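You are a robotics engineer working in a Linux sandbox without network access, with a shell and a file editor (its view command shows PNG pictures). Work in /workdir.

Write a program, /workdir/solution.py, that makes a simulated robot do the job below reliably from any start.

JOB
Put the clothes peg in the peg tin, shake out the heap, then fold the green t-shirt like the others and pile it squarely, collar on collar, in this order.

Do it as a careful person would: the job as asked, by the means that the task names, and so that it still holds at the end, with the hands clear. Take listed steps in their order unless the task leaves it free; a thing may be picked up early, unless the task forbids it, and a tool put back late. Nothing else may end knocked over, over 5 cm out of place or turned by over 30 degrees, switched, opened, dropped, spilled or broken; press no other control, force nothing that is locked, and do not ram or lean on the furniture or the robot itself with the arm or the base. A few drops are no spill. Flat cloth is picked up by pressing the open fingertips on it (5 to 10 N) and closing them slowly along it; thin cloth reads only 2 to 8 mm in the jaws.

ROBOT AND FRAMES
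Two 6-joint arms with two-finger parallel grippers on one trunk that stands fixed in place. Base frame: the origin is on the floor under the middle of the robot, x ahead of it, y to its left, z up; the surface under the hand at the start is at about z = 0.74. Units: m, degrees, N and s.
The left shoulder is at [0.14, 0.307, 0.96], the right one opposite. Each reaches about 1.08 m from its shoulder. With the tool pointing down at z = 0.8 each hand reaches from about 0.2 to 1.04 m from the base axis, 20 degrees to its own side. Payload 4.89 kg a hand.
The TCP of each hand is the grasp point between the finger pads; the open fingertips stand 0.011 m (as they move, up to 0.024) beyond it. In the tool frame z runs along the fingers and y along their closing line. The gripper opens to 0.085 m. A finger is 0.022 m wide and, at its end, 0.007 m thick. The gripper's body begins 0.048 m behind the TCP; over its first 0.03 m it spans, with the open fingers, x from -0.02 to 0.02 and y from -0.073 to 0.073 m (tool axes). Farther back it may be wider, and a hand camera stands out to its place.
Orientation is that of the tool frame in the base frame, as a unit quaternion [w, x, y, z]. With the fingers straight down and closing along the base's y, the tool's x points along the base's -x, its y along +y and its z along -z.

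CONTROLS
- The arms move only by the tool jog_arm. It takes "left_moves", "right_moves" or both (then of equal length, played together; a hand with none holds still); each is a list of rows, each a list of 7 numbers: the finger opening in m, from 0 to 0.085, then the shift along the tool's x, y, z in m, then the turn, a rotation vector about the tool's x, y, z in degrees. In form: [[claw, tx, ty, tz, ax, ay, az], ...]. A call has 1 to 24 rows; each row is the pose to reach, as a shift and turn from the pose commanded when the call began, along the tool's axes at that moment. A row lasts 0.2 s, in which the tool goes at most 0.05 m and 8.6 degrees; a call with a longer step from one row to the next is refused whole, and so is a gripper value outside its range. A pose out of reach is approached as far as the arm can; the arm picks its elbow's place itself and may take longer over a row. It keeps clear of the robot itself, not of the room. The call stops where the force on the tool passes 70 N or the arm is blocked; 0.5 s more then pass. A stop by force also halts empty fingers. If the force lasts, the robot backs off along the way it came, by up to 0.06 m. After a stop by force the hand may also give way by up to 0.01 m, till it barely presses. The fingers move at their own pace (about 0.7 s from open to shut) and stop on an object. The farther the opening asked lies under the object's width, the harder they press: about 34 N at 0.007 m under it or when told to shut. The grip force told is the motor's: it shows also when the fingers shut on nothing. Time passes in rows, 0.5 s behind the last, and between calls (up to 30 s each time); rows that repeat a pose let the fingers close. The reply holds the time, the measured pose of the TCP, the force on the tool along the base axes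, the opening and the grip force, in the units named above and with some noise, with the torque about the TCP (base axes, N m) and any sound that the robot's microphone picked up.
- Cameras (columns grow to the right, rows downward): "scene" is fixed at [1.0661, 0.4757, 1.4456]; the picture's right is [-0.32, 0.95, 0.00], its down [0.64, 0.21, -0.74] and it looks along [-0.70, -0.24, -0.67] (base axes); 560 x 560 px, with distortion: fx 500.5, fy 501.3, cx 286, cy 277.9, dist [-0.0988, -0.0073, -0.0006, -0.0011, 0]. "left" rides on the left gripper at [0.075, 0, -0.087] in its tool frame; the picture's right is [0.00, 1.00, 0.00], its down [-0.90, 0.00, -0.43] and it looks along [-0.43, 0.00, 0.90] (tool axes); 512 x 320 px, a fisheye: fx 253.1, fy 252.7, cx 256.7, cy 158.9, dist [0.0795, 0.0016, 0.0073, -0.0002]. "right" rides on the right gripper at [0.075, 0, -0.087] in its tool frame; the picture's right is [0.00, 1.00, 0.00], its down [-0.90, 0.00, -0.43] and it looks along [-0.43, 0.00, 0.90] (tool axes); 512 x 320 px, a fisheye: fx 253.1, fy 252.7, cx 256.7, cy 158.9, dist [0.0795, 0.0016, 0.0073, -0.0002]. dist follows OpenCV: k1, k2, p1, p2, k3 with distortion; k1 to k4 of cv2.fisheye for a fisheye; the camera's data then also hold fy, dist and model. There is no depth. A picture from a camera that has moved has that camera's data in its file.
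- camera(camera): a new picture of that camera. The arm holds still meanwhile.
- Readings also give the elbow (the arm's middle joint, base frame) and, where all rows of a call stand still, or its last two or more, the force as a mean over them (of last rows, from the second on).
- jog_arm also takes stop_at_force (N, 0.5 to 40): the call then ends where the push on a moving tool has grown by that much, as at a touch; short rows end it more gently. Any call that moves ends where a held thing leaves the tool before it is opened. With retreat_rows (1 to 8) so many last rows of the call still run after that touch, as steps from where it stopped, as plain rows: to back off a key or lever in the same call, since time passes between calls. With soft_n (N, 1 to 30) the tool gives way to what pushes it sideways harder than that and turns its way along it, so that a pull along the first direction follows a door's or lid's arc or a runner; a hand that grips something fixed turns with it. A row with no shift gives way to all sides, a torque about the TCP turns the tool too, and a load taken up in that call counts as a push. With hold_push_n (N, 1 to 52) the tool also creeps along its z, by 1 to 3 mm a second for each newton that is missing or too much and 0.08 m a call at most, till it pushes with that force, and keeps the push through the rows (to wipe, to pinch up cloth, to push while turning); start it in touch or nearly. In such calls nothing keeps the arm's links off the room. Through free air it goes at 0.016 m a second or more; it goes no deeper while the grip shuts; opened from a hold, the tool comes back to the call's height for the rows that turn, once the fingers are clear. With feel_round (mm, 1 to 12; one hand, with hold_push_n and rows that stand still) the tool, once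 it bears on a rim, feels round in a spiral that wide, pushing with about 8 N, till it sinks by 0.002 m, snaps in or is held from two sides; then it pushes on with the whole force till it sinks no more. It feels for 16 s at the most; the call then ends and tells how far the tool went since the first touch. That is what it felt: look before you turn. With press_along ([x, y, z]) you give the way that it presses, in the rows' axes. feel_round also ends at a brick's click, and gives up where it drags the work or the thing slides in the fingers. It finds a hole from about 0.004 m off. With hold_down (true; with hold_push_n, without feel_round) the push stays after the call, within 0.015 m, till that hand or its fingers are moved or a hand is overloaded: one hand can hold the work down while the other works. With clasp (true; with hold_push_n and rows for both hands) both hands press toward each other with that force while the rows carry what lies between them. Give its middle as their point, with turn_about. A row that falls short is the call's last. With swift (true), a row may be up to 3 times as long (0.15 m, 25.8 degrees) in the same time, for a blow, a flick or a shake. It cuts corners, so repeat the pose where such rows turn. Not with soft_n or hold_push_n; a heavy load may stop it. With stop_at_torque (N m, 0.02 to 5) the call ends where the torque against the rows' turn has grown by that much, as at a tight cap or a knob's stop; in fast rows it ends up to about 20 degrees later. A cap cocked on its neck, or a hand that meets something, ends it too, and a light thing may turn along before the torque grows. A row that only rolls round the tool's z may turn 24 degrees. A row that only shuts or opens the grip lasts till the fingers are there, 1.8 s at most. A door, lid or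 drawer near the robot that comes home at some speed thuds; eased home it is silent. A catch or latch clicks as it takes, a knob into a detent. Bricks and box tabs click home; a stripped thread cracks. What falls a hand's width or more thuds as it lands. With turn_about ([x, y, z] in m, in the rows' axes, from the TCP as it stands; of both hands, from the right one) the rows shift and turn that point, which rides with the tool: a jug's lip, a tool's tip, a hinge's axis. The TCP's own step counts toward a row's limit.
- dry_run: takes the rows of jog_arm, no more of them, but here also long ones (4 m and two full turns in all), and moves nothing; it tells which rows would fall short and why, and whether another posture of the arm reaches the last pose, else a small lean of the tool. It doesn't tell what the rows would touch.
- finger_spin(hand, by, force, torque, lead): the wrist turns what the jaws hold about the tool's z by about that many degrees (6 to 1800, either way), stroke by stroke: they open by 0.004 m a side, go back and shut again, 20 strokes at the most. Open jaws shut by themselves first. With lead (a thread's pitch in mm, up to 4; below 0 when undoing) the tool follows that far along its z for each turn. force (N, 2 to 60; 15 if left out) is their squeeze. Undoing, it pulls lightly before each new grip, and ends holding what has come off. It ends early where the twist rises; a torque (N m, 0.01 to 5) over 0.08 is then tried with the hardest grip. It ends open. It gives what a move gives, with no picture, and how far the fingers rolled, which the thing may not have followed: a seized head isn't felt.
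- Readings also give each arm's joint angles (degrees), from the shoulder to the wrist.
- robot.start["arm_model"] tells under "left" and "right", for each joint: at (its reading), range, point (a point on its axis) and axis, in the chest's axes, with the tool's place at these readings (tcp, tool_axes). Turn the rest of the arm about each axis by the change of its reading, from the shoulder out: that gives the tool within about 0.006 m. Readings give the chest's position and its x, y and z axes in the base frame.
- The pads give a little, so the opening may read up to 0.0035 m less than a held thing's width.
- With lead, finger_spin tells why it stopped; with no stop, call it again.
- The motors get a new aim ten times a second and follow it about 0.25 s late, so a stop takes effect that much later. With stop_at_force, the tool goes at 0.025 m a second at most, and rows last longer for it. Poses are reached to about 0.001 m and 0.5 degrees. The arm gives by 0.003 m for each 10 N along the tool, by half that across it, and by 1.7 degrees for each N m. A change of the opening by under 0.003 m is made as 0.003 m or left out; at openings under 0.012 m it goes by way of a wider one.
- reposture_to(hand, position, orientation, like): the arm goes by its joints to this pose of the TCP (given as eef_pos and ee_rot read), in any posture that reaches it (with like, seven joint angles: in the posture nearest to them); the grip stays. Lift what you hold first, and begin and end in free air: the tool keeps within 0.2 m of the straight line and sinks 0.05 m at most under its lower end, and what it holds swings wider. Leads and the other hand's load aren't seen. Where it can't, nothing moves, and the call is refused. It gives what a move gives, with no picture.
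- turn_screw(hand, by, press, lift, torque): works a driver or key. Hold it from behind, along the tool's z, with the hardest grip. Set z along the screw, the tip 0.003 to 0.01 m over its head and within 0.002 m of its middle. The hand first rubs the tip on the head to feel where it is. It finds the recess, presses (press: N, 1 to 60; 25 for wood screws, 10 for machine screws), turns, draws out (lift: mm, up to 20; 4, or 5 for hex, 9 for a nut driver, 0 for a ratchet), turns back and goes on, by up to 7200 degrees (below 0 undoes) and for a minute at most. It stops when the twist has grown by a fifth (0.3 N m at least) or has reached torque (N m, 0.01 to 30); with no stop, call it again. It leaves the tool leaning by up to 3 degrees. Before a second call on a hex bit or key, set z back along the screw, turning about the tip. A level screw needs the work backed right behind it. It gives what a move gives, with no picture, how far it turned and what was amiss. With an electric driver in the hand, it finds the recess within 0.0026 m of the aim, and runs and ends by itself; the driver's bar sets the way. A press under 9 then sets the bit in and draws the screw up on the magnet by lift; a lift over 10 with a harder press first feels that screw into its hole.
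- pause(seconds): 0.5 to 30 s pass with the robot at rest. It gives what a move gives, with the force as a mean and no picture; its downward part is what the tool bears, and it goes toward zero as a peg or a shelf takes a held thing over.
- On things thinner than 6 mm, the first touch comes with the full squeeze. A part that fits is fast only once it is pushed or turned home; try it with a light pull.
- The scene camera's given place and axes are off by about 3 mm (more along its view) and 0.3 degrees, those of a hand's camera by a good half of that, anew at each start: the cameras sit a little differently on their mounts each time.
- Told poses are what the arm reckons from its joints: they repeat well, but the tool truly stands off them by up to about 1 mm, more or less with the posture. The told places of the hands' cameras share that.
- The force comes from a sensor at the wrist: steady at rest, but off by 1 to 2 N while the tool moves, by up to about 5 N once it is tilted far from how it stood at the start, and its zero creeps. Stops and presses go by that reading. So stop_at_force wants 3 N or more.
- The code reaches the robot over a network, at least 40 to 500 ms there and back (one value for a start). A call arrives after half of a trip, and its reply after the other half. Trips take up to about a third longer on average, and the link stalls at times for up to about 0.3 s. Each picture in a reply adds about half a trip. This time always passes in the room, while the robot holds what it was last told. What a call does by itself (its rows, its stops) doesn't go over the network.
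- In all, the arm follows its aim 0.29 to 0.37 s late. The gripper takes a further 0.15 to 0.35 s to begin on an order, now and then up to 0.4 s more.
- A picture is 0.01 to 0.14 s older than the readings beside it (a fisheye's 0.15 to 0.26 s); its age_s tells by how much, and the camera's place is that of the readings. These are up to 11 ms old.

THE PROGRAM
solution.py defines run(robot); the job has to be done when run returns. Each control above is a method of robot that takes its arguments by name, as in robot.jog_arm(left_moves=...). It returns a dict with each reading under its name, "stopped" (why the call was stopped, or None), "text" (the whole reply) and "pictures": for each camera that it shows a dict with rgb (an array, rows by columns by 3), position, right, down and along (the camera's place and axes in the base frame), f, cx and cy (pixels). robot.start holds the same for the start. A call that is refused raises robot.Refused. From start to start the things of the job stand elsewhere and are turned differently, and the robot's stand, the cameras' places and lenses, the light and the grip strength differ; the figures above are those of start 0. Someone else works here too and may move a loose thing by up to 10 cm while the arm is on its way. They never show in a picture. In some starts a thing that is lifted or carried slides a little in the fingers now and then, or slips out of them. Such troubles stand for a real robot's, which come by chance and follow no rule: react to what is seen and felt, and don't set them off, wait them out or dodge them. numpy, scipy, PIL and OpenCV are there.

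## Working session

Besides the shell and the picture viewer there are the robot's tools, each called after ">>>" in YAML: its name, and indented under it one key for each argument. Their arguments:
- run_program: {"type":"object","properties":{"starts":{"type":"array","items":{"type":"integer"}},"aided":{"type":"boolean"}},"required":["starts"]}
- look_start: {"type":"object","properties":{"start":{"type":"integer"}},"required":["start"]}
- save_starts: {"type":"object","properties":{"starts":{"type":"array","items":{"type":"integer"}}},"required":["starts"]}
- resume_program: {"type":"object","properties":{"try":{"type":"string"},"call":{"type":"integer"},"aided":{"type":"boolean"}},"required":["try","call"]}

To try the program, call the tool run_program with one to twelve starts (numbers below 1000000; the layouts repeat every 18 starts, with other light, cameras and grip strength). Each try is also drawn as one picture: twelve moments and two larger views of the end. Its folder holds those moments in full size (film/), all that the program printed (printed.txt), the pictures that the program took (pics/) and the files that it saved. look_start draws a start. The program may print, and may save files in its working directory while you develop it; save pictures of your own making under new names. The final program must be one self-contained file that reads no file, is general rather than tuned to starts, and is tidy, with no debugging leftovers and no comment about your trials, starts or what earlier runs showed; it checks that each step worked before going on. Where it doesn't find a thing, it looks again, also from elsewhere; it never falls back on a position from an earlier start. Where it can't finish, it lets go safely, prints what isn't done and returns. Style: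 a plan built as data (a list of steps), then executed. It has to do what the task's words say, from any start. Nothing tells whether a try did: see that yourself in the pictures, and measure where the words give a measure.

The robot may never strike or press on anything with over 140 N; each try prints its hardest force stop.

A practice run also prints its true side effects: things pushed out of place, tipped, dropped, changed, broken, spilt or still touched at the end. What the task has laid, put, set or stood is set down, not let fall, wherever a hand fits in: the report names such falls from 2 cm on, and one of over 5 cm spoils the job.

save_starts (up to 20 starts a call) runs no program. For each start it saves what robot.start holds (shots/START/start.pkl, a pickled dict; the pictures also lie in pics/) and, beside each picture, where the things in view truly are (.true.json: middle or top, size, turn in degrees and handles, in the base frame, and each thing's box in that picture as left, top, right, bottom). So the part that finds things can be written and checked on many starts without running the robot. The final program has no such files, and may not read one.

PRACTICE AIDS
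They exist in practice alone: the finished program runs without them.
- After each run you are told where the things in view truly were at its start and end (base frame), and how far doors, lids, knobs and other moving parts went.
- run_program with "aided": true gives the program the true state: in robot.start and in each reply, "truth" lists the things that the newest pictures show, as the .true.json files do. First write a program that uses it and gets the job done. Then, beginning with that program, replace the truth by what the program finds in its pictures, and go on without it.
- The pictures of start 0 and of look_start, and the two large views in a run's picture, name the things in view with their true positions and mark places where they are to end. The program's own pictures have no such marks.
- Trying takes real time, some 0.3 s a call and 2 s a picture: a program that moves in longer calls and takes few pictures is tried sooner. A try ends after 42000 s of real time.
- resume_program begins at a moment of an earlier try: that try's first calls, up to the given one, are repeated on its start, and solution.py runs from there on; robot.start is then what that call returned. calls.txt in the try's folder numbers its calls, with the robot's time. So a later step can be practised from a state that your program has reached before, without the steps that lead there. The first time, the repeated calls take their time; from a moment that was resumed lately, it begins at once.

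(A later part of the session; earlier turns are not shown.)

```bash
cd /workdir && sed -n 1,420p src/e_job.py
```

```text
# ---------------------------------------------------------------- the job

STILL = {"rows": 1}
HIGH = SHIRT_LENGTH + 0.04
FLAP = 0.21
ROUNDED_EDGES = np.array([0.01, 0.008])
Rest = namedtuple("Rest", "frame height")


def shakes(leg_at):
    """Two sharp shakes; leg_at gives the leg that takes the hands so far ahead and up."""
    return [leg_at(0.07, 0.1) | {"pace": FLING}, STILL, leg_at(0, 0) | {"pace": FLING}, STILL] * 2


def hem_grips(left, right, hem_side):
    """Where each hand takes the hem, given its corners as the robot sees them; x points outward along the hem."""
    grips = {}
    for hand, corner in zip(HANDS, (left, right)):
        frame = Frame(corner, bearing(SIDE[hand] * (left - right)))
        grips[hand] = Frame(frame.base([-0.02, 0.018 * SIDE[hand] * hem_side]), frame.angle)
    return grips


class Job:
    """The steps of the job and what they have found out. The bench frame stands on the table's near edge,
    midway between the pile and the tin, with x running away from the robot."""

    def __init__(self, robot):
        self.robot = robot
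        self.arms = Arms(robot)
        self.bench = self.lane = self.pile = self.pile_top = self.tin = self.peg = None
        self.tints = {}
        self.span = self.next_hand = self.hem_side = self.body = self.half = None
        self.rest = self.pile_out_of_reach = self.pile_home = None
        self.leniency = 1.0

    @property
    def table(self):
        return self.arms.table

    def above(self, place, height):
        return np.r_[place[:2], self.table + height]

    # ------------------------------------------------------------ looking

    def view(self, camera):
        picture = self.robot.camera(camera=camera)["pictures"][camera]
        return View(picture, camera not in HANDS or self.arms.gap(camera) > 0.08, self.tints.get(camera))

    def survey(self, middle):
        """Pictures of the table round a place, from both empty hands."""
        x = np.clip(middle[0] - 0.1, 0.4, 0.58)
        self.arms.move({hand: Goal(self.above([x, middle[1] + 0.22 * SIDE[hand]], 0.55), pointing_down(0, -12), OPEN)
                        for hand in HANDS}, STILL)
        return [self.view(hand) for hand in HANDS]

    def peer_goal(self, hand, place, height, ahead=0.04):
        """The pose from which a hand's camera looks on a place as steeply as the arm's reach allows."""
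        for pitch in range(-15, 25, 3):
            shift = ahead - height * np.tan(np.radians(pitch + 15))
            goal = Goal(self.above(place + [shift, 0], height), pointing_down(0, pitch), OPEN)
            if not self.arms.must_lean(hand, goal):
                break
        return goal

    def find_things(self):
        whole_table = dict(middle=[0.65, 0], half_size=np.array([0.55, 1.0]), cell=0.004)
        heap, self.tints["scene"] = find_heap(Chart([self.view("scene")], self.table + 0.06, [0.7, 0], np.array([0.38, 0.5]), 0.005))
        heap = np.array([0.6, 0.0]) if heap is None else heap
        for offset in ([0.6, 0], [0.5, -0.12], [0.68, 0.12]):
            views = self.survey(np.add(offset, [0, heap[1]]))
            for hand, view in zip(HANDS, views):
                view.tints = self.tints[hand] = find_heap(Chart([view], self.table + 0.06, heap, 0.3, 0.005))[1]
            if not all(view.tints for view in views):
                continue
            self.tints["scene"] = self.tints["scene"] or self.tints["right"]
            low, high = (Chart(views, self.table + height, **whole_table) for height in (0.008, TIN_HEIGHT))
            self.peg, self.tin, self.pile = find_peg(low), find_tin(high), find_pile(high)
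            SHOW('things', high, peg=self.peg, tin=self.tin, pile=self.pile)  #dbg
            if self.peg and self.tin and self.pile:
                things = np.vstack([self.pile_corners(), self.peg.origin, self.tin.origin])
                self.bench = find_table_edge(low, things)
                return
        raise Setback("the heap, the peg, the tin and the pile aren't all to be seen")

    def pile_corners(self):
        return self.pile.frame.base(SQUARE * [self.pile.length, self.pile.width])

    def look_at_pile(self):
        for _ in range(3):
            expected = self.pile.frame.origin
            self.arms.move({"right": self.peer_goal("right", expected, 0.42)}, STILL)
            chart = Chart([self.view("right")], self.pile_top - 0.005, expected, 0.36)
            pile = find_pile(chart) or find_pile(Chart(self.survey(expected + [0, 0.3]), self.pile_top, expected, 0.5))
            SHOW('pile', chart, pile=pile)  #dbg
            if pile:
                self.pile = pile
                if length(pile.frame.origin - expected) < 0.03:
                    return
        raise Setback("the pile isn't to be seen")

    def measure_pile(self):
        self.pile_top = self.table + 0.04
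        self.look_at_pile()
        self.arms.move({"right": Goal(self.above(self.pile.frame.origin, 0.1), pointing_down(), 0.03)})
        self.pile_top = self.arms.touch_down("right", 0.11)
        self.arms.move(self.arms.shifted(["right"], 0.08 * UP))
        self.look_at_pile()

    # ------------------------------------------------------------ the peg

    def search(self, finder, height, near):
        for offset in ([0, 0], [-0.1, -0.15], [0.1, 0.1]):
            views = self.survey(near + [0.05, -0.22] + offset)
            found = finder(Chart(views, self.table + height, near, 0.45, 0.004))
            if found:
                return found
        raise Setback("the peg or its tin is no longer to be seen")

    def pick_up_peg(self):
        arms, hand = self.arms, "left"
        heights = [0.2, 0.075]
        for _ in range(8):
            yaw = self.peg_yaw(hand)
            arms.move({hand: Goal(self.above(self.peg.origin, heights[0]), pointing_down(yaw), OPEN)}, STILL)
            chart = Chart([self.view(hand)], self.table + 0.01, self.peg.origin, 0.18, 0.0015)
            peg = find_peg(chart)
            SHOW('peg', chart, peg=peg)  #dbg
            if peg and length(peg.origin - self.peg.origin) < 0.02:
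                heights.pop(0)
            else:
                heights = [0.2, 0.075]
                arms.move({hand: Goal(self.above(arms.position[hand], 0.2))})
            self.peg = peg or self.search(find_peg, 0.008, self.peg.origin)
            if not heights:
                break
        else:
            raise Setback("the peg doesn't keep still")
        arms.move({hand: Goal(self.above(self.peg.origin, 0.06), pointing_down(self.peg_yaw(hand)), 0.04), "rows": 3},
                  {hand: Goal(self.above(self.peg.origin, 0.03))}, pace=GENTLE)
        ground = arms.touch_down(hand, 0.06)
        arms.move(arms.shifted([hand], 0.002 * UP), {hand: Goal(opening=PEG_GRIP)}, {"rows": 3}, pace=GENTLE)
        arms.move(arms.shifted([hand], 0.1 * UP), pace=STEADY)
        if not self.holds_peg():
            raise Setback("the peg isn't between the fingers")
        arms.table = ground

    def peg_yaw(self, hand):
        return self.arms.easy_yaw(hand, self.peg.origin, self.peg.angle)

    def look_at_tin(self, hand, height):
        """Centres a hand's camera over the tin."""
        for _ in range(4):
            expected = self.tin.origin
            yaw = self.arms.easy_yaw(hand, expected, self.tin.angle + 45, 90)
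            self.arms.move({hand: Goal(self.above(expected + 0.06 * heading(yaw), height), pointing_down(yaw, -8))},
                           STILL)
            view = self.view(hand)
            chart = Chart([view], self.table + TIN_HEIGHT, expected, 0.22, 0.002)
            tin = find_tin(chart)
            SHOW('tin', chart, tin=tin)  #dbg
            self.tin = tin or find_tin(Chart([self.view("scene")], self.table + 0.03, expected, 0.25)) or self.tin
            if tin and length(tin.origin - expected) < 0.025:
                return view
            height += 0.0 if tin else 0.08
        raise Setback("the tin isn't to be seen")

    def put_peg_in_tin(self):
        arms, hand = self.arms, "left"
        self.look_at_tin(hand, 0.24)
        yaw = arms.easy_yaw(hand, self.tin.origin, self.tin.angle + 45, 90)
        arms.move({hand: Goal(self.above(self.tin.origin, 0.1), pointing_down(yaw))},
                  {hand: Goal(self.above(self.tin.origin, TIN_HEIGHT + 0.01)), "pace": GENTLE}, pace=STEADY)
        if arms.touch_down(hand, TIN_HEIGHT + 0.02) > self.table + 0.018:
            raise Setback("the peg met the tin's rim")
        self.let_go_of_peg()

    def let_go_of_peg(self):
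        self.arms.move({"left": Goal(opening=0.028)}, {"rows": 3}, pace=GENTLE)
        self.arms.move(self.arms.shifted(["left"], 0.09 * UP), {"left": Goal(opening=OPEN)}, pace=GENTLE)

    def holds_peg(self):
        return abs(self.arms.opening["left"] - PEG_GRIP) < 1e-4 and 0.0095 < self.arms.gap("left") < 0.025

    def peg_is_in_tin(self):
        self.arms.move({"left": Goal(opening=OPEN)})
        view = self.look_at_tin("left", 0.2)
        return lies_in_tin(Chart([view], self.table + 0.012, self.tin.origin, 0.07, 0.0015), self.tin)

    def stow_peg(self):
        if not self.peg_is_in_tin():
            self.pick_up_peg()
            self.put_peg_in_tin()
            if not self.peg_is_in_tin():
                raise Setback("the peg isn't in the tin")
        self.mark_lane()

    # ------------------------------------------------------------ the room on the table

    def mark_lane(self):
        right = self.bench.local(self.pile_corners())[:, 1].max()
        left = self.bench.local(self.tin.base(SQUARE * TIN_WIDTH))[:, 1].min()
        self.bench = Frame(self.bench.base([0, (left + right) / 2]), self.bench.angle)
        self.lane = left - right

    def at(self, depth, side, height):
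        return self.above(self.bench.base([depth, side]), height)

    def depth_of(self, x):
        """The depth on the bench that lies this far ahead of the robot."""
        return (x - self.bench.origin[0]) / self.bench.axes[0, 0]

    @property
    def hang_depth(self):
        return max(0.17, self.depth_of(0.5))

    @property
    def trail_depth(self):
        return max(0.04, self.depth_of(0.34))

    def from_pile(self, places):
        """How far places are from the pile; negative on it."""
        return (np.abs(self.pile.frame.local(places)) - [self.pile.length / 2, self.pile.width / 2]).max(-1)

    def room(self, places):
        """How far places are from the pile, from the tin and from the sides of the lane behind them."""
        from_tin = np.abs(self.tin.local(places)).max(-1) - TIN_WIDTH / 2
        return np.min([self.from_pile(places), from_tin, 0.32 - np.abs(self.bench.local(places)[..., 1])], axis=0)

    # ------------------------------------------------------------ handling cloth

    def see_shirt(self, depth=0.38, height=0.005):
        middle = self.bench.base([depth, 0])
        return Outline(Chart(self.survey(middle), self.table + height, middle, np.array([0.52, 0.65])))

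    def pinch(self, grips, coming_turns):
        """Pinches up the cloth at a frame for each hand, closing across the frame's x.
        The wrists are set so that they can make their coming turns."""
        arms, over, down = self.arms, {}, {"pace": STEADY}
        for hand, grip in grips.items():
            yaw = arms.easy_yaw(hand, grip.origin, grip.angle, coming_turn=coming_turns[hand])
            ground = self.pile_top if self.from_pile(grip.origin) < 0.02 else self.table
            over[hand] = Goal(np.r_[grip.origin, ground + 0.13], pointing_down(yaw), 0.05)
            down[hand] = Goal(np.r_[grip.origin, ground + 0.008])
        arms.move(over, down)
        if any(length(grip.local(arms.position[hand])) > 0.03 for hand, grip in grips.items()):
            raise Setback("a hand can't get to the cloth")
        with suppress(Setback):
            arms.move({"rows": 6}, arms.shifted(grips, 0.004 * UP, SHUT) | {"rows": 4}, pace=GENTLE, hold_push_n=7)
        if not all(arms.holds(hand) for hand in grips):
            arms.move(arms.shifted(grips, 0.001 * UP, SHUT), {"rows": 3}, pace=GENTLE)
        if not all(arms.holds(hand) for hand in grips):
            raise Setback("a pinch caught no cloth")

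    def take_corners(self, tips):
        """Pinches up a corner for each hand and turns it to point away from the other hand."""
        arms, grips = self.arms, {}
        for hand, tip in tips.items():
            onto_table = max(0, 0.022 - self.bench.local(tip.origin)[0]) * self.bench.axes[0]
            places = along_lines([tip.origin, tip.base([-0.07, 0])]) + onto_table
            free = self.room(places) > 0.035
            if not free.any():
                raise Setback("the shirt's tip lies where it can't be pinched")
            place = places[free][0]
            upright = arms.upright_margin(hand, place) > -0.02
            grips[hand] = Frame(place, tip.angle if upright else np.degrees(arms.reach[hand].azimuth(place)))
        turns = {hand: wrap(self.bench.angle + 90 * SIDE[hand] - tip.angle) for hand, tip in tips.items()}
        self.pinch(grips, turns)
        arms.move({hand: Goal(self.above(tip.base([-0.04, 0]), 0.14),
                              Rotation.from_euler("z", turns[hand], degrees=True) * arms.wished[hand])
                   for hand, tip in tips.items()})

    def check_hold(self, hands=HANDS):
        if not all(self.arms.holds(hand) for hand in hands):
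            raise Setback("the shirt has slipped out of the fingers")

    def let_go(self, legs):
        self.check_hold()
        self.arms.move(*legs, pace=GENTLE)

    # ------------------------------------------------------------ shaking out

    def grab_heap(self, hand):
        arms = self.arms
        outline = self.see_shirt(0.3, 0.04)
        room = np.maximum(self.room(outline.points) - 0.06, -self.from_pile(outline.points) - 0.03)
        fit = np.min([outline.depth(outline.points), room,
                      arms.upright_margin(hand, outline.points), self.bench.local(outline.points)[:, 0] - 0.04], axis=0)
        grip = Frame(outline.points[fit.argmax()], self.bench.angle + 90)
        SHOW('heap', outline.chart, mask=outline.mask, dots=[grip.origin])  #dbg
        if outline.area < 0.2 * SHIRT_AREA:
            rotation = pointing_down(arms.easy_yaw(hand, grip.origin, grip.angle))
            arms.move({hand: Goal(self.above(grip.origin, 0.2), rotation), OTHER[hand]: self.watch_goal(OTHER[hand])},
                      {hand: Goal(self.above(grip.origin, 0.06)), "pace": STEADY}, {hand: Goal(opening=SHUT)}, {"rows": 2})
            if arms.holds(hand):
                return
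        arms.move({OTHER[hand]: self.watch_goal(OTHER[hand])})
        self.pinch({hand: grip}, {hand: 0})

    def watch_goal(self, hand):
        """The pose from which a hand sees the shirt hang from the other one."""
        return Goal(self.at(self.hang_depth - 0.03, 0.44 * SIDE[hand], 0.27),
                    pointing_down(self.bench.angle - 10 * SIDE[hand], 0, -60 * SIDE[hand]), OPEN)

    def hang(self, hand):
        """Lets the shirt hang free from one hand; gives how far down it reaches."""
        arms, other, side = self.arms, OTHER[hand], SIDE[hand]
        legs = [{hand: Goal(self.at(self.hang_depth, 0.12 * side, 0.4))}]
        if arms.holds(other):
            arms.move(legs.pop() | {other: Goal(self.at(self.hang_depth, -0.18 * side, 0.3))})
            self.check_hold([hand])
            legs = [{other: Goal(opening=OPEN)}, {"rows": 2}]
        arms.move(*legs, {hand: Goal(self.at(self.hang_depth, 0, 0.88)), other: self.watch_goal(other)}, {"rows": 3})
        self.check_hold([hand])
        view = self.view(other)
        drops, depths = np.meshgrid(np.arange(0, 0.95, 0.005), np.arange(-0.2, 0.2, 0.005), indexing="ij")
        plane = arms.position[hand] - drops[..., None] * UP + depths[..., None] * np.r_[self.bench.axes[0], 0]
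        cloth = patches(cv2.remap(view.shirt() * view.clear, view.project(plane), None, cv2.INTER_LINEAR) > 0.5, 100)
        DBG('hang', drops[cloth[0]].max() if cloth else 0)  #dbg
        return drops[cloth[0]].max() if cloth else SHIRT_LENGTH / 2

    def see_trailed(self, hand, near, height, *legs):
        """Runs the legs; then a free hand looks at the part of the shirt that lies near a place."""
        self.arms.move(*legs, {hand: self.peer_goal(hand, near + [0, 0.05 * SIDE[hand]], height, 0)}, STILL)
        self.check_hold([OTHER[hand]])
        return Outline(Chart([self.view(hand)], self.table + 0.006, near, 0.4))

    def lowest_tip(self, hand):
        """Lets the shirt hang from one hand, trails its lowest tip onto the table and finds it there."""
        depth, side = self.hang_depth, SIDE[hand]
        self.span = self.hang(hand)
        outline = self.see_trailed(
            OTHER[hand], self.bench.base([depth, -0.07 * side]), 0.27,
            {hand: Goal(self.at(depth, -0.1 * side, self.span + 0.01)), "rows": 4},
            {hand: Goal(self.at(depth, 0.23 * side, max(0.14, self.span - 0.25))), "pace": STEADY})
        tip = outline.tip(self.bench.angle - 90 * side, 20)
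        SHOW('tip', outline.chart, mask=outline.mask, dots=[tip.origin])  #dbg
        return tip

    def take_far_corners(self):
        """Passes the shirt from hand to hand by its lowest tip, till they hold two corners that lie far apart."""
        self.grab_heap("right")
        for count, hand in enumerate(("right", "left") * 2):
            self.take_corners({OTHER[hand]: self.lowest_tip(hand)})
            if count and self.span > 0.85 * SHIRT_LENGTH:
                self.next_hand = hand
                return
        raise Setback("the shirt doesn't come to hang at its full length")

    def trail(self, hand, width, drop):
        """Shakes the shirt between the hands and trails its lower part onto the table;
        one hand then lets go and looks at it."""
        arms, side = self.arms, SIDE[hand]

        def both(depth, height, apart=width, **timing):
            return {each: Goal(self.at(depth, SIDE[each] * apart / 2, height)) for each in HANDS} | timing

        near, far = self.trail_depth, np.clip(self.depth_of(0.88), 0.38, 0.5)
        low = np.clip(drop + 0.05 - (far - near), 0.14, 0.2)
        arms.move(both(self.hang_depth, HIGH), *shakes(lambda ahead, up: both(self.hang_depth + ahead, HIGH + up)),
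                  both(far + 0.04, max(0.54, drop + 0.08), rows=5))
        self.check_hold()
        arms.move(both(far - max(0, 0.48 - drop) / 2, drop), both(near, low, min(width, 0.56)), both(near, 0.1, 0.38),
                  pace=STEADY)
        return self.see_trailed(hand, self.bench.base([far - 0.06, 0]), 0.42, {hand: Goal(opening=OPEN)}, {"rows": 3},
                                {hand: Goal(self.at(near, 0.19 * side, 0.25)),
                                 OTHER[hand]: Goal(self.at(near, -0.24 * side, 0.11))})

    def tauten(self, hold, most, *where):
        """Draws the hands apart, at a place as Hold.at takes it, till the shirt is taut between them."""
        self.check_hold()
        if hold.width < most:
            self.arms.move(hold.at(*where, slack=hold.width - most), pace=Pace(0.01, 8), stop_at_force=3.5)
            hold.width = Hold(self.arms).width
            self.check_hold()
        DBG('width', hold.width)  #dbg

    def stretch(self, most):
        """Lifts the shirt and draws it taut; gives how far apart the hands then are."""
        hold = Hold(self.arms, self.bench.angle)
        hold.width = np.clip(hold.width, 0.28, 0.73 * SHIRT_WIDTH)
        self.arms.move(hold.at(self.bench, self.hang_depth + 0.05, 0.3), hold.at(self.bench, self.hang_depth, HIGH))
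        self.tauten(hold, most, self.bench, self.hang_depth, HIGH)
        return hold.width

    def take_hem(self):
        """The hands take the lowest corner in turn, till they hold both sleeves and the hem hangs lowest at its
        full width; then they take its two corners."""
        hand, width, drop = self.next_hand, self.span - 0.15, 0.38
        for count in range(8):
            outline = self.trail(hand, width, drop)
            extent = self.bench.local(outline.points)[:, 0].max() - self.trail_depth
            DBG('extent', extent)  #dbg
            if extent < 0.15:
                break
            corners = outline.corners(self.bench.angle, np.clip(extent - 0.16, 0.05, 0.2))
            share = length(np.subtract(*corners)) / SHIRT_WIDTH
            is_level = abs(self.bench.axes[0] @ np.subtract(*corners)) < 0.12
            is_hem = outline.is_square_end(*corners) and is_level and 0.8 < share < 1.05 and extent > 0.27
            is_whole = is_hem and share > 0.93 - 0.003 * count
            tips = hem_grips(*corners, 1)
            if not is_whole:
                tips = {hand: outline.tip(self.bench.angle + 45 * SIDE[hand] * is_hem, 45)}
            SHOW('trail', outline.chart, mask=outline.mask, dots=[tip.origin for tip in tips.values()])  #dbg
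            DBG('trail', hand, drop, *[self.bench.local(tip.origin) for tip in tips.values()])  #dbg
            if any(self.arms.shortfall(each, self.above(tip.origin, 0))[0] > 0.015 for each, tip in tips.items()):
                tips, is_hem, is_whole = {hand: self.lowest_tip(OTHER[hand])}, False, False
            if is_whole:
                self.arms.move({OTHER[hand]: Goal(opening=OPEN)}, {"rows": 3},
                               self.arms.shifted([OTHER[hand]], 0.13 * UP, OPEN))
            self.take_corners(tips)
            width = self.stretch(SHIRT_DIAGONAL - 2 * INSET) - 0.03
            if is_whole and width < SHIRT_WIDTH:
                return self.lay_by_hem(-1)
            hand = hand if is_hem else OTHER[hand]
            drop = np.interp(width, [0.43, 0.66], [0.6, 0.48]) if extent > 0.25 else 0.38
        raise Setback("the hands don't find the hem")
```

```bash
cd /workdir && sed -n 420,700p src/e_job.py; cat src/z_plan.py
```

```text
    def lay_by_hem(self, hem_side):
        """Shakes the shirt by its hem and lays it out with the hem far from the robot (1) or near it (-1)."""
        hold, lane = Hold(self.arms, self.bench.angle), Frame(self.bench.base([0, -0.01]), self.bench.angle)
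        hold.width -= 0.006
        if hem_side < 0:
            turn, end = hold.farthest(lane, 0.64, HIGH), 0.06
            start = turn - 0.42
            legs = [hold.at(lane, turn, HIGH - fall, 0.01, pace=FLING) for fall in (0, 0.02, 0.16)]
        else:
            end = hold.farthest(lane, 0.76, 0.01) - 0.04
            start, turn = self.hang_depth, max(end - SHIRT_LENGTH - 0.05, -0.05, self.depth_of(0.29))
            legs = [hold.at(lane, turn, HIGH, pace=STEADY), STILL, hold.at(lane, turn, min(0.56, 0.85 * (end - turn)))]
        self.arms.move(hold.at(lane, start, HIGH, 0.02),
                       *shakes(lambda ahead, up: hold.at(lane, start + ahead, HIGH + up, 0.02)), {"rows": 2})
        self.check_hold()
        self.arms.move(*legs, hold.at(lane, end - 0.13 * hem_side, 0.07))
        self.arms.move(hold.at(lane, end - 0.05 * hem_side, 0.012), hold.at(lane, end, 0.01), pace=GENTLE)
        self.let_go(hold.release(lane, end, 0.01, 0.025 * hem_side))
        self.hem_side = hem_side

    def spread(self):
        """Takes the shirt up by its hem and lays it out anew, till it lies open and square with its front up.
        Laying it the other way round turns it over."""
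        openest = 0.0
        for attempt in range(5):
            outline = self.see_shirt()
            self.body = body = find_body(outline, self.bench.angle + 90 + 90 * self.hem_side)
            SHOW('flat', outline.chart, mask=outline.mask, lines=[body.frame.base(np.array([[.32, .5], [0, .5], [0, 0], [body.reach, 0], [0, 0], [0, -.5], [.32, -.5]]) * [1, body.width])] if body else [])  #dbg
            if not body:
                break
            overhang = max(0, -self.bench.local(body.frame.base([0.94 * SHIRT_LENGTH, 0]))[0])
            openest = max(openest, outline.area / SHIRT_AREA + 0.7 * overhang / SHIRT_LENGTH)
            is_shaken_out = openest > 0.81 - 0.025 * attempt
            DBG('flat', outline.area / SHIRT_AREA, _L['shirt'] and _L['shirt']['lies_open'], openest, body.front_up, body.is_square)  #dbg
            if is_shaken_out and body.is_square and body.front_up:
                return
            if attempt and body.width < 0.86 * SHIRT_WIDTH:
                break
            corners = outline.corners(body.frame.angle + 180)[::self.hem_side]
            self.take_corners(hem_grips(*corners, self.hem_side))
            if self.stretch(SHIRT_WIDTH + 0.03) > SHIRT_WIDTH + 0.02:
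                break
            turn_over = not body.front_up and (attempt or is_shaken_out and body.is_square)
            self.lay_by_hem(-self.hem_side if turn_over else self.hem_side)
        raise Setback("the shirt doesn't come to lie open")

    # ------------------------------------------------------------ folding

    def crease_ends(self, half_length):
        """Where the hands pinch both layers of the halved shirt, from the middle of its fold, x toward the collar."""
        stations = 0.025, min(half_length - 0.075, SHIRT_LENGTH - half_length - 0.052)
        return {hand: np.array([x, -self.pile.width / 2]) for hand, x in zip(HANDS, stations)}

    def place_for_half(self, way):
        """Where to lay the halved shirt, turned toward the pile, so that both folds have the most room to spare.
        The frame stands on the fold with the left hand at +y; the collar lies along x times way."""
        arms, best = self.arms, (-np.inf, None)
        origins = self.bench.base(np.mgrid[0.05:0.66:0.02, -0.1:0.26:0.02].reshape(2, -1).T)
        for turn in range(10, 91, 5):
            axes = Frame([0, 0], self.bench.angle - way * turn).axes
            margins = []
            for x, height in ((0.42 * way - 0.02, 0.38), (0, 0.015)):
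                hands = {hand: origins + [x, 0.22 * SIDE[hand]] @ axes for hand in HANDS}
                margins.append(arms.elbow_room(**hands) - 0.19)
                for hand, places in hands.items():
                    points = np.c_[places, np.full(len(places), self.table + height)]
                    margins += [0.06 - 10 * arms.shortfall(hand, points), places[:, 0] - 0.25]
            for places in hands.values():
                margins += [self.room(places) - 0.05, self.bench.local(places)[:, 0] + 0.02]
            hands = {hand: origins + way * end @ axes for hand, end in self.crease_ends(self.pile.length).items()}
            margins.append(arms.elbow_room(**hands) - 0.18)
            for hand, places in hands.items():
                margins += [self.room(places) - 0.05, arms.upright_margin(hand, places) + 0.02,
                            self.bench.local(places)[:, 0] - 0.05]
            for corner in (SQUARE + [0.5, 0]) * [way * self.pile.length, self.pile.width]:
                places = origins + corner @ axes
                margins += [self.room(places) + 0.02, 0.4 - np.abs(self.bench.local(places)[:, 0] - 0.38)]
            score = np.min(margins, axis=0) + 0.1 * np.minimum(margins, 0.1).mean(0)
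            if score.max() > best[0]:
                best = (score.max(), Frame(origins[score.argmax()], self.bench.angle - way * turn))
                worst = np.array(margins)[:, score.argmax()]  #dbg
        DBG('half place', way, best[0], self.bench.local(best[1].origin), best[1].angle - self.bench.angle, np.argsort(worst)[:4], np.sort(worst)[:4])  #dbg
        return best[1]

    def fold_in_half(self):
        """Lifts the shirt by the middles of its sides and lays it down with the hem's half underneath."""
        body, way = self.body, -self.hem_side
        place = self.place_for_half(way)
        fold = body.reach - self.pile.length - 0.008
        sides = {hand: way * SIDE[hand] * (body.width / 2 - 0.022) for hand in HANDS}
        grips = {hand: Frame(body.frame.base([fold, y]), body.frame.angle + 90) for hand, y in sides.items()}
        here = Frame(body.frame.base([fold, 0]), body.frame.angle + 90 - 90 * way)
        self.pinch(grips, dict.fromkeys(HANDS, wrap(place.angle - here.angle)))
        hold = Hold(self.arms)
        self.arms.move(hold.at(here, 0, 0.44), pace=STEADY)
        self.tauten(hold, SHIRT_WIDTH - 0.04, here, 0, 0.44)
        hold.width -= 0.004
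        start = hold.farthest(place, 0.44 * way, 0.38)
        self.arms.move(hold.at(place, start, 0.42), STILL, pace=STEADY)
        self.check_hold()
        self.arms.move(hold.at(place, start, 0.35), hold.at(place, 0, 0.015), pace=STEADY)
        self.let_go(hold.release(place, 0, 0.015, -0.04 * way))
        self.half = Frame(place.origin, place.angle + 90 - 90 * way)

    def see_half(self):
        """The halved shirt: its frame, on the middle of the fold with x toward the collar, and its length."""
        outline = self.see_shirt(self.bench.local(self.half.base([0.15, 0]))[0])
        stations = np.linspace(-0.16, 0.16, 17)
        fold = outline.cuts(self.half, 1, stations)[:, 0]
        strokes = outline.chest_print()
        if np.isnan(fold).any() or strokes is None:
            raise Setback("the halved shirt isn't where it was laid")
        slope, offset = np.polyfit(stations, fold, 1)
        frame = Frame(self.half.base([offset, 0]), self.half.angle - np.degrees(np.arctan(slope)))
        sides = np.median(outline.cuts(frame, 0, np.linspace(0.03, 0.07, 5)), axis=0)
        middle = (sides.mean() + frame.local(bounding_box(strokes)[0].origin)[1]) / 2
        frame = Frame(frame.base([0, middle]), frame.angle)
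        half_length = outline.cuts(frame, 1, np.linspace(-0.12, 0.12, 31))[:, 1].max()
        SHOW('half', outline.chart, mask=outline.mask, pile=Pile(Frame(frame.base([half_length / 2, 0]), frame.angle), half_length, self.pile.width))  #dbg
        DBG('half', half_length, sides, middle, slope, offset, np.ptp(fold - slope * stations))  #dbg
        if abs(half_length - self.pile.length - 0.003) > 0.015 * self.leniency or np.ptp(sides) < 0.87 * SHIRT_WIDTH:
            self.leniency += 0.1
            raise Setback("the first fold isn't right")
        return frame, half_length

    def fold_sides(self):
        """Lifts the halved shirt along one crease and lays it down with both its sides turned under."""
        self.arms.move({"left": Goal(self.at(self.hang_depth, 0.25, 0.4))})
        self.look_at_pile()
        self.half, half_length = self.see_half()
        ends = self.crease_ends(half_length)
        self.lay_by_crease(self.half, ends, half_length / 2 - 0.004, 0.004, 0.008)

    def laying_legs(self, hold, rest, station, slant, wider):
        """The legs that bring the hanging shirt over its place of rest, lay its lower side down going out,
        lay the remainder on that coming back, and let go."""
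        width, top = self.pile.width + wider, rest.height
        edge = Frame(rest.frame.base([station, -self.pile.width / 2]), rest.frame.angle + 90)
        slanted = Frame(edge.base([0, -slant]), edge.angle)
        over = [hold.at(slanted, width - FLAP - 0.01, top + width + FLAP + 0.03)]
        out = [hold.at(slanted, width - 0.01 - left, top + width + left) for left in (FLAP - 0.01, -0.03)]
        back = [hold.at(edge, width / 2, top + width / 2 + 0.02), hold.at(edge, 0.021, top + 0.02)]
        return over, out, back, hold.release(edge, 0.021, top + 0.02, -0.035)

    def nearest_rest(self, hold, rest, *aims):
        """The nearest place of rest, going leftward from the given one, at which both arms can lay the shirt."""
        for shift, hold.pitch in product(np.arange(0, 0.3, 0.04), (0, -12, -24)):
            shifted = Rest(Frame(rest.frame.base([-shift, 0]), rest.frame.angle), rest.height)
            if self.arms.can_move(*chain(*self.laying_legs(hold, shifted, *aims))):
                DBG('lay', shift, hold.pitch, *aims)  #dbg
                return shifted, shift
        raise Setback("both hands can't reach the pile")

    def lay_by_crease(self, frame, ends, middle, slant, wider):
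        """Pinches the shirt at the ends of its near crease, given in a frame with the x of its middle, and lays
        it on the pile; or on the table for the time being, if the pile is out of reach."""
        arms, grips = self.arms, {hand: Frame(frame.base(end), frame.angle) for hand, end in ends.items()}
        self.pinch(grips, dict.fromkeys(HANDS, wrap(self.pile.frame.angle - frame.angle)))
        left, right = (grips[hand].origin for hand in HANDS)
        hold, here = Hold(arms), Frame((left + right) / 2, bearing(left - right) - 90)
        hold.width += 0.004
        arms.move(hold.at(here, 0.03, 0.15), hold.at(here, 0.1, self.pile.width + FLAP + 0.08), pace=STEADY)
        self.check_hold()
        aims = frame.local(here.origin)[0] - middle, slant, wider
        self.rest, self.pile_out_of_reach = self.nearest_rest(
            hold, Rest(self.pile.frame, self.pile_top - self.table), *aims)
        if self.pile_out_of_reach:
            behind = self.bench.base([self.bench.local(self.pile_corners())[:, 0].max() + 0.2, 0.02])
            self.rest, _ = self.nearest_rest(hold, Rest(Frame(behind, self.pile.frame.angle), 0), *aims)
        over, out, back, release = self.laying_legs(hold, self.rest, *aims)
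        arms.move(*over, {"rows": 3}, pace=STEADY)
        self.check_hold()
        arms.move(*out, pace=GENTLE)
        arms.move(*back, pace=GENTLE)
        self.let_go(release)
        arms.move(arms.shifted(HANDS, [0.12, 0, 0.12]), {"left": Goal(self.at(self.hang_depth, 0.35, 0.35))})

    def see_folded(self):
        place = self.rest.frame.origin
        self.arms.move({"right": self.peer_goal("right", place, 0.42)}, STILL)
        outline = Outline(Chart([self.view("right")], self.table + self.rest.height + 0.01, place, 0.45, 0.002))
        SHOW('final', outline.chart, mask=outline.mask, pile=self.pile._replace(frame=self.rest.frame))  #dbg
        DBG('final', _L['shirt'] and _L['shirt']['top_z'] - self.pile_top, outline.chart.area(outline.chart.of(View.pile) > 0.5))  #dbg
        return outline

    def misfit(self, outline):
        """How far the piled shirt is from neat: under 1 it is near enough to the pile in size and on all edges,
        and square, with nothing sticking out."""
        frame, size = self.pile.frame, np.array([self.pile.length, self.pile.width]) + ROUNDED_EDGES
        local = frame.local(outline.points)
        edges = np.array([local.min(0) + size / 2, local.max(0) - size / 2])
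        box, box_size = bounding_box(outline.points)
        cuts = [outline.cuts(box, axis, np.linspace(-0.45, 0.45, 31) * box_size[axis]) * [-1, 1] for axis in (0, 1)]
        sticks_out = np.nanmax(cuts, axis=1) - np.nanpercentile(cuts, 75, axis=1)
        DBG('fit', outline.area / box_size.prod(), edges.ravel(), box_size - size, sticks_out.ravel(), wrap(box.angle - frame.angle, 180))  #dbg
        return max(np.abs(edges).max() / 0.018, np.abs(box_size - size).max() / 0.016, sticks_out.max() / 0.015,
                   (1 - outline.area / box_size.prod()) / 0.085)

    def square_up(self):
        """Takes the folded shirt up by its near edge and lays it on the pile anew, till it lies squarely there."""
        slant, wider = 0.004, 0.008
        for tries_left in reversed(range(3 + bool(self.pile_out_of_reach))):
            if self.pile_out_of_reach:
                self.pile_home = self.pile_home or self.pile.frame
                self.push_pile(self.pile.frame.base([-self.pile_out_of_reach - 0.04, 0]))
                self.look_at_pile()
            outline, frame = self.see_folded(), self.rest.frame
            if not self.pile_out_of_reach and self.misfit(outline) < self.leniency:
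                return
            self.leniency += 0.03
            stations = np.linspace(-0.13, 0.1, 12)
            near, far = outline.cuts(frame, 0, stations).T
            fold = outline.cuts(frame, 1, np.median(near) + np.linspace(0.025, 0.22, 12))[:, 0]
            DBG('edges', near, far, fold)  #dbg
            if not tries_left or np.isnan(fold).any():
                break
            edge, collar = np.poly1d(np.polyfit(stations, near, 1)), frame.local(outline.points)[:, 0].max()
            ends = {hand: [x, edge(x) + 0.015] for hand, x in zip(HANDS, (fold[0] + 0.03, collar - 0.085))}
            slant += np.clip((fold[0] - fold[6:].min()) / 2, -0.01, 0.01)
            wider += np.clip((self.pile.width / 2 + 0.006 - np.median(far)) / 2, -0.01, 0.01)
            self.lay_by_crease(frame, ends, (fold[0] + collar) / 2, slant, wider)
        raise Setback("the shirt doesn't lie neatly on the pile")

    def push_pile(self, goal):
        """Slides the pile along its length to a place, with the tips of the open fingers against one end."""
        arms, frame = self.arms, self.pile.frame
        way = np.sign(frame.local(goal)[0])
        behind = -way * frame.axes[0]
        reach = self.pile.length / 2 + 0.02
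        arms.move({"right": Goal(self.above(frame.origin + (reach + 0.03) * behind, 0.17),
                                 pointing_down(frame.angle, 12 * (way > 0)), OPEN)},
                  {"right": Goal(self.above(frame.origin + (reach + 0.03) * behind, 0.008 - drawn_back(OPEN))),
                   "pace": GENTLE})
        arms.move({"right": Goal(np.r_[goal + reach * behind, arms.position["right"][2]])},
                  pace=GENTLE, stop_at_force=28)
        self.pile = self.pile._replace(frame=Frame(arms.position["right"][:2] - reach * behind, frame.angle))
        arms.move(arms.shifted(["right"], np.r_[0.03 * behind, 0]), arms.shifted(["right"], np.r_[0.03 * behind, 0.17]))
        DBG('pushed')  #dbg

    def return_pile(self):
        """Slides the pile back, if it had to be drawn within reach."""
        if not self.pile_home:
            return
        for _ in range(3):
            self.push_pile(self.pile_home.origin)
            self.rest = self.rest._replace(frame=self.pile.frame)
            box = bounding_box(self.see_folded().points)[0]
            turn = wrap(box.angle - self.pile_home.angle, 180)
            self.pile = self.pile._replace(frame=Frame(box.origin, self.pile_home.angle + turn))
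            if abs(self.pile_home.local(box.origin)[0]) < 0.025:
                self.pile_home = None
                return
        raise Setback("the pile isn't back in its place")

    def check_peg(self):
        self.stow_peg()

    def recover(self):
        """Sets down whatever the hands hold, the peg where it lay and the shirt in the lane, lifts them clear
        and slides the pile back to its place."""
        arms = self.arms
        holding = [hand for hand in HANDS if arms.holds(hand)]
        arms.move({hand: Goal(np.maximum(arms.position[hand], [0, -np.inf, self.table + 0.1])) for hand in HANDS},
                  {hand: Goal(np.maximum(arms.position[hand], [0.38, -np.inf, self.table + 0.2])) for hand in HANDS},
                  pace=STEADY)
        if self.holds_peg():
            arms.move({"left": Goal(self.above(self.peg.origin, 0.1), pointing_down(self.peg_yaw("left")))})
            arms.touch_down("left", 0.13)
            self.let_go_of_peg()
        if holding:
            sides = {hand: SIDE[hand] * (0.14 * (len(holding) - 1) if hand in holding else 0.35) for hand in HANDS}
            arms.move({hand: Goal(self.at(self.hang_depth + 0.2, sides[hand], 0.6), pointing_down()) for hand in HANDS},
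                      {hand: Goal(self.at(0.15, sides[hand], 0.07)) for hand in holding})
        arms.move({hand: Goal(opening=OPEN) for hand in HANDS}, {"rows": 3})
        if holding:
            arms.move(arms.shifted(holding, 0.15 * UP))
        if self.pile_home:
            self.arms.move({"left": Goal(self.at(self.hang_depth, 0.35, 0.35))})
            self.push_pile(self.pile_home.origin)
            self.pile_home = None


# ---------------------------------------------------------------- the plan

Step = namedtuple("Step", "name action back_to")
PLAN = [
    Step("find the things", Job.find_things, Job.find_things),
    Step("measure the pile", Job.measure_pile, Job.find_things),
    Step("put the peg in the tin", Job.stow_peg, Job.stow_peg),
    Step("take the shirt by two far corners", Job.take_far_corners, Job.take_far_corners),
    Step("take it by its hem", Job.take_hem, Job.take_far_corners),
    Step("shake it out and spread it", Job.spread, Job.take_far_corners),
    Step("fold it in half", Job.fold_in_half, Job.take_far_corners),
    Step("fold its sides under", Job.fold_sides, Job.take_far_corners),
    Step("get it squarely on the pile", Job.square_up, Job.take_far_corners),
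    Step("leave the pile in its place", Job.return_pile, Job.return_pile),
    Step("see that the peg is still in the tin", Job.check_peg, Job.check_peg),
]
MOST_SETBACKS = 10


def run(robot):
    job = Job(robot)
    index = setbacks = 0
    index = RESUME(job)  #dbg
    while index < len(PLAN):
        step = PLAN[index]
        STEP(step.name, job)  #dbg
        try:
            step.action(job)
            index += 1
        except (Setback, robot.Refused) as setback:
            print(f"Setback in '{step.name}': {setback}")
            DBG('SETBACK', setback)  #dbg
            for _ in range(3):
                try:
                    job.recover()
                    break
                except (Setback, robot.Refused):
                    continue
            setbacks += 1
            if setbacks > MOST_SETBACKS:
                print("Not done: " + "; ".join(step.name for step in PLAN[index:]))
                return
            index = [other.action for other in PLAN].index(step.back_to)
    print("Done: the peg is in its tin and the green t-shirt lies folded on the pile.")
```

```bash
cd /workdir && cat dev/hook.py dev/full.py dev/build.py dev/ed.py dev/u.py dev/sum.sh dev/nopeg.py; ls runs | tail -14; ls runs/019_*12* | head -30
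```

```text
import time as _time, pickle as _pickle, traceback as _tb
np.set_printoptions(precision=3, suppress=True, linewidth=200)
_L = {'f': None, 'n': 0, 't0': _time.time(), 'k': 0, 'limit': 4200, 'states': [], 'shirt': None}
class _TimeUp(BaseException): pass
def DBG(*a):
    if _L['f'] is None: _L['f'] = open('log.txt', 'w')
    print(*[round(float(x), 4) if isinstance(x, (float, np.floating)) else x for x in a], file=_L['f'], flush=True)
def _plain(v):
    if isinstance(v, Frame): return f'Frame({v.origin.round(5).tolist()},{v.angle:.3f})'
    if isinstance(v, tuple) and hasattr(v, '_fields'): return type(v).__name__ + '(' + ','.join(_plain(x) for x in v) + ')'
    if isinstance(v, np.ndarray): return f'np.array({v.round(5).tolist()})' if v.size < 400 else 'None'
    if isinstance(v, (float, np.floating)): return f'{v:.5f}'
    if isinstance(v, (bool, np.bool_)): return str(bool(v))
    if isinstance(v, dict): return '{' + ','.join(f'{k!r}:{_plain(x)}' for k, x in v.items()) + '}'
    if isinstance(v, (list, tuple)): return '[' + ','.join(_plain(x) for x in v) + ']'
    return repr(v) if isinstance(v, (int, str, type(None))) else 'None'
def STEP(name, job):
    DBG(f'== STEP {name} after call {_L["n"]}')
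    st = {k: v for k, v in vars(job).items() if k not in ('robot', 'arms')}
    with open('states.txt', 'a') as f:
        print(_L['n'], name, _plain(st), _plain(job.table), _plain(job.arms.opening), _plain({h: r.as_quat() for h, r in job.arms.wished.items()}), sep='\t', file=f)
def SHOW(tag, ch, peg=None, tin=None, pile=None, mask=None, dots=(), lines=()):
    im = np.ascontiguousarray(np.dstack([ch.of(lambda v: v.rgb[..., k]) for k in range(3)]).astype(np.uint8))
    def px(p): q = (np.asarray(p)[:2] - ch.corner) / ch.cell; return (int(round(q[1])), int(round(q[0])))
    def poly(pts, col): cv2.polylines(im, [np.array([px(p) for p in pts])], False, col, 1)
    def box(f, l, w, col): poly(f.base(np.array([[0, 0], [1, 0], [1, 1], [-1, 1], [-1, -1], [1, -1], [1, 0]]) * [l / 2, w / 2]), col)
    if mask is not None: cv2.drawContours(im, cv2.findContours(mask.astype(np.uint8), cv2.RETR_LIST, cv2.CHAIN_APPROX_NONE)[0], -1, (255, 0, 0), 1)
    if peg: box(peg, .074, .015, (0, 0, 255))
    if tin: box(tin, .1, .1, (0, 0, 255))
    if pile: box(pile.frame, pile.length, pile.width, (255, 0, 255))
    for l in lines: poly(l, (0, 255, 255))
    for d in dots: cv2.circle(im, px(d), 3, (255, 0, 255), -1)
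    sh = _L.get('shirt')
    if sh and mask is not None:
        for k, c in enumerate(sh['own_corners'] + [sh['neck']]):
            cv2.putText(im, 'HHSSN'[k], px(c), 0, 0.4, (255, 255, 0), 1); cv2.circle(im, px(c), 1, (255, 255, 0), -1)
        cv2.putText(im, str(sh['lies_open']), (3, im.shape[0] - 5), 0, 0.5, (255, 0, 0), 2)
    _L['k'] += 1
    cv2.imwrite(f's{_L["k"]:02d}_{tag}.png', im[:, :, ::-1])
    DBG(f'   show s{_L["k"]:02d}_{tag}', *[_plain(x) for x in (peg, tin, pile) if x])
class _Spy:
    def __init__(s, r): s.r = r; s.start = r.start; s.Refused = r.Refused
    def __getattr__(s, name):
        def call(**k):
            if _time.time() - _L['t0'] > _L['limit']: raise _TimeUp()
            l = getattr(s.r, name)(**k); _L['n'] += 1
            head = f"{_L['n']:3d}[{_time.time() - _L['t0']:4.0f}|{l.get('time_s', 0):5.1f}]"
            if name == 'camera':
                sh = [x for x in l.get('truth') or [] if 'green' in x['name']]
                _L['shirt'] = sh[0] if sh else _L.get('shirt')
                DBG(head, 'pic', k['camera'], *([str(sh[0][q]).replace(' ', '') for q in ('own_corners', 'neck', 'lies_open', 'top_z')] if sh else []))
                with open('truth.txt', 'a') as f: print(_L['n'], l.get('truth'), file=f)
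            elif 'left_eef_pos' in l:
                extra = [x for x in l['text'].split('\n') if x and not x.startswith(('time_s', 'left_', 'right_', 'chest', 'left joints', 'right joints'))]
                hs = [h for h in HANDS if k.get(h + '_moves')] or HANDS
                DBG(head, len(k.get(hs[0] + '_moves') or []), ''.join(q[:2] for q in k if 'moves' not in q),
                    *[f"{h[0]}:{np.array(l[h + '_eef_pos'])} F{np.round(l[h + '_ft_force']).astype(int)} g{l[h + '_finger_gap'] * 1000:.1f}" for h in hs], ' | '.join(extra)[:230])
            else: DBG(head, name, l['text'][:130].replace('\n',' '))
            return l
        return call
_run = run
def run(robot):
    try: _run(_Spy(robot))
    except _TimeUp: DBG('TIME UP')
    except Exception: DBG(_tb.format_exc())
    DBG('END')
_STATES = []
def RESUME(job):
    """When resumed, take up the state whose call left the hands where they are now."""
    if not job.robot.start.get('time_s'): return 0
    best = min(_STATES, key=lambda s: abs(s[0] - job.robot.start['time_s']))
    DBG('RESUME', best[0], job.robot.start['time_s'], best[1])
    _L['n'] = best[6]; vars(job).update(best[2]); job.arms.table = best[3]; job.arms.opening = best[4]
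    job.arms.wished = {h: Rotation.from_quat(q) for h, q in best[5].items()}
    return [best[1] in s.name for s in PLAN].index(True)

_L['limit'] = 7500
import glob,sys,re
def source(dbg=True):
    s=''.join(open(f).read() for f in sorted(glob.glob('/workdir/src/*.py')))
    if not dbg: s=''.join(l for l in s.splitlines(True) if not l.rstrip().endswith('#dbg'))
    return s
if __name__=='__main__':
    if sys.argv[1:]==['final']: s=source(False)
    else: s=source()+open('/workdir/dev/hook.py').read()+''.join(open(f).read() for f in sys.argv[1:])
    open('/workdir/solution.py','w').write(s);compile(s,'solution.py','exec');print(len(s.splitlines()),'lines')
class Ed:
    def __init__(s,p): s.p='/workdir/'+p;s.s=open(s.p).read()
    def rep(s,a,b,n=1):
        assert s.s.count(a)==n,(a,s.s.count(a));s.s=s.s.replace(a,b);s.save()
    def block(s,a,b,new):
        i=s.s.index(a);j=s.s.index(b,i) if b else len(s.s);s.s=s.s[:i]+new+s.s[j:];s.save()
    def save(s): open(s.p,'w').write(s.s)
A,B,C,E,Z=(Ed('src/'+f) for f in ('a_head.py','b_arms.py','c_see.py','e_job.py','z_plan.py'))
import sys,json,pickle,glob,os,time
sys.path.insert(0,'/workdir/dev')
from util import loadpic,save,tile,label
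import build
def DBG(*a): pass
def SHOW(*a,**k): pass
exec(compile(build.source(),'src','exec'))
np.set_printoptions(precision=3,suppress=True,linewidth=200)
def truth(s):
    T={}
    for c in ['scene','left','right']:
        for t in json.load(open(f'/workdir/shots/{s}/pics/000_{c}.true.json'))['things']:
            if 'centre' in t:T[t['name']]=t
    return T
def rgb(ch): return np.ascontiguousarray(np.dstack([ch.of(lambda v:v.rgb[...,k]) for k in range(3)]).astype(np.uint8))
def px(ch,p): q=(np.asarray(p)[:2]-ch.corner)/ch.cell; return (int(round(q[1])),int(round(q[0])))
def poly(im,ch,pts,col=(255,0,0),closed=False): cv2.polylines(im,[np.array([px(ch,p) for p in pts])],closed,col,1)
def box(im,ch,f,l,w,col=(255,0,0)): poly(im,ch,f.base(np.array([[1,0],[0,0],[1,0],[1,1],[-1,1],[-1,-1],[1,-1]])*[l/2,w/2]),col,True)
import re,ast,types
def shows(run,tag):
    """For each SHOW of a tag in a run: name, job state, the views taken last, truth corners, following log lines."""
    d='/workdir/runs/'+run;P=[f for f in sorted(glob.glob(d+'/pics/*.png')) if '/000_' not in f]
    L=open(d+'/log.txt').read().split('\n');P=P[len(P)-sum(' pic ' in l for l in L):]
    S=[l.split('\t') for l in open(d+'/states.txt')];J=types.SimpleNamespace(**eval(S[-1][2]),table=float(S[-1][3]));F=[];C=None
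    for i,l in enumerate(L):
        if ' pic ' in l:
            F.append(P[len(F)]);m=re.search(r'pic (\w+) (\[\[\S*) (\S*)',l)
            if m: C=np.array(ast.literal_eval(m[2])+[ast.literal_eval(m[3])])
        if re.search(r'show s\d+_'+tag,l):
            yield l.split()[1],J,[View(loadpic(f),True,J.tints.get(f[:-4].split('_')[-1])) for f in F[-2:]],C,L[i+1:i+8]
for d in "$@"; do echo "## $d $(grep -o '^ *[0-9]*\[[^]]*\]' $d/log.txt | grep -v ' 0.0\]' | tail -1)"; grep -E "^(== STEP|SETBACK|pushed|width|body|print|flat|half |lay|final|fit|TIME|Traceback|[A-Za-z]*Error)" $d/log.txt | grep -v "STEP \(find\|meas\|put\)" | sed -E 's/== STEP (.{1,9}).* after call /[\1 /; s/Body\(Frame\([^)]*\),/B(/; s/([0-9]\.[0-9]{3})[0-9]+/\1/g; s/a move was cut short: //; s/; the commanded.*//; s/  +/ /g' | cut -c1-110 | tr '\n' ';' ; echo; done

def _nopeg(job):
    job.arms.table = job.pile_top - 0.038; job.mark_lane()
PLAN[2] = Step("put the peg in the tin", _nopeg, _nopeg)
_L['limit'] = 5600
del PLAN[-1]
018_start5
018_start6
019_start0
019_start11
019_start12
019_start15
019_start17
019_start2
019_start21
019_start23
019_start3
019_start7
019_start8
019_start9
calls.txt
film
film.png
log.txt
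pics
printed.txt
s01_things.png
s02_pile.png
s03_pile.png
s04_tin.png
s05_peg.png
s06_peg.png
s07_tin.png
s08_heap.png
s09_tip.png
s10_heap.png
s11_tip.png
s12_tip.png
s13_trail.png
s14_trail.png
s15_flat.png
s16_flat.png
s17_pile.png
s18_half.png
s19_final.png
s20_tin.png
solution.py
states.txt
truth.txt
```

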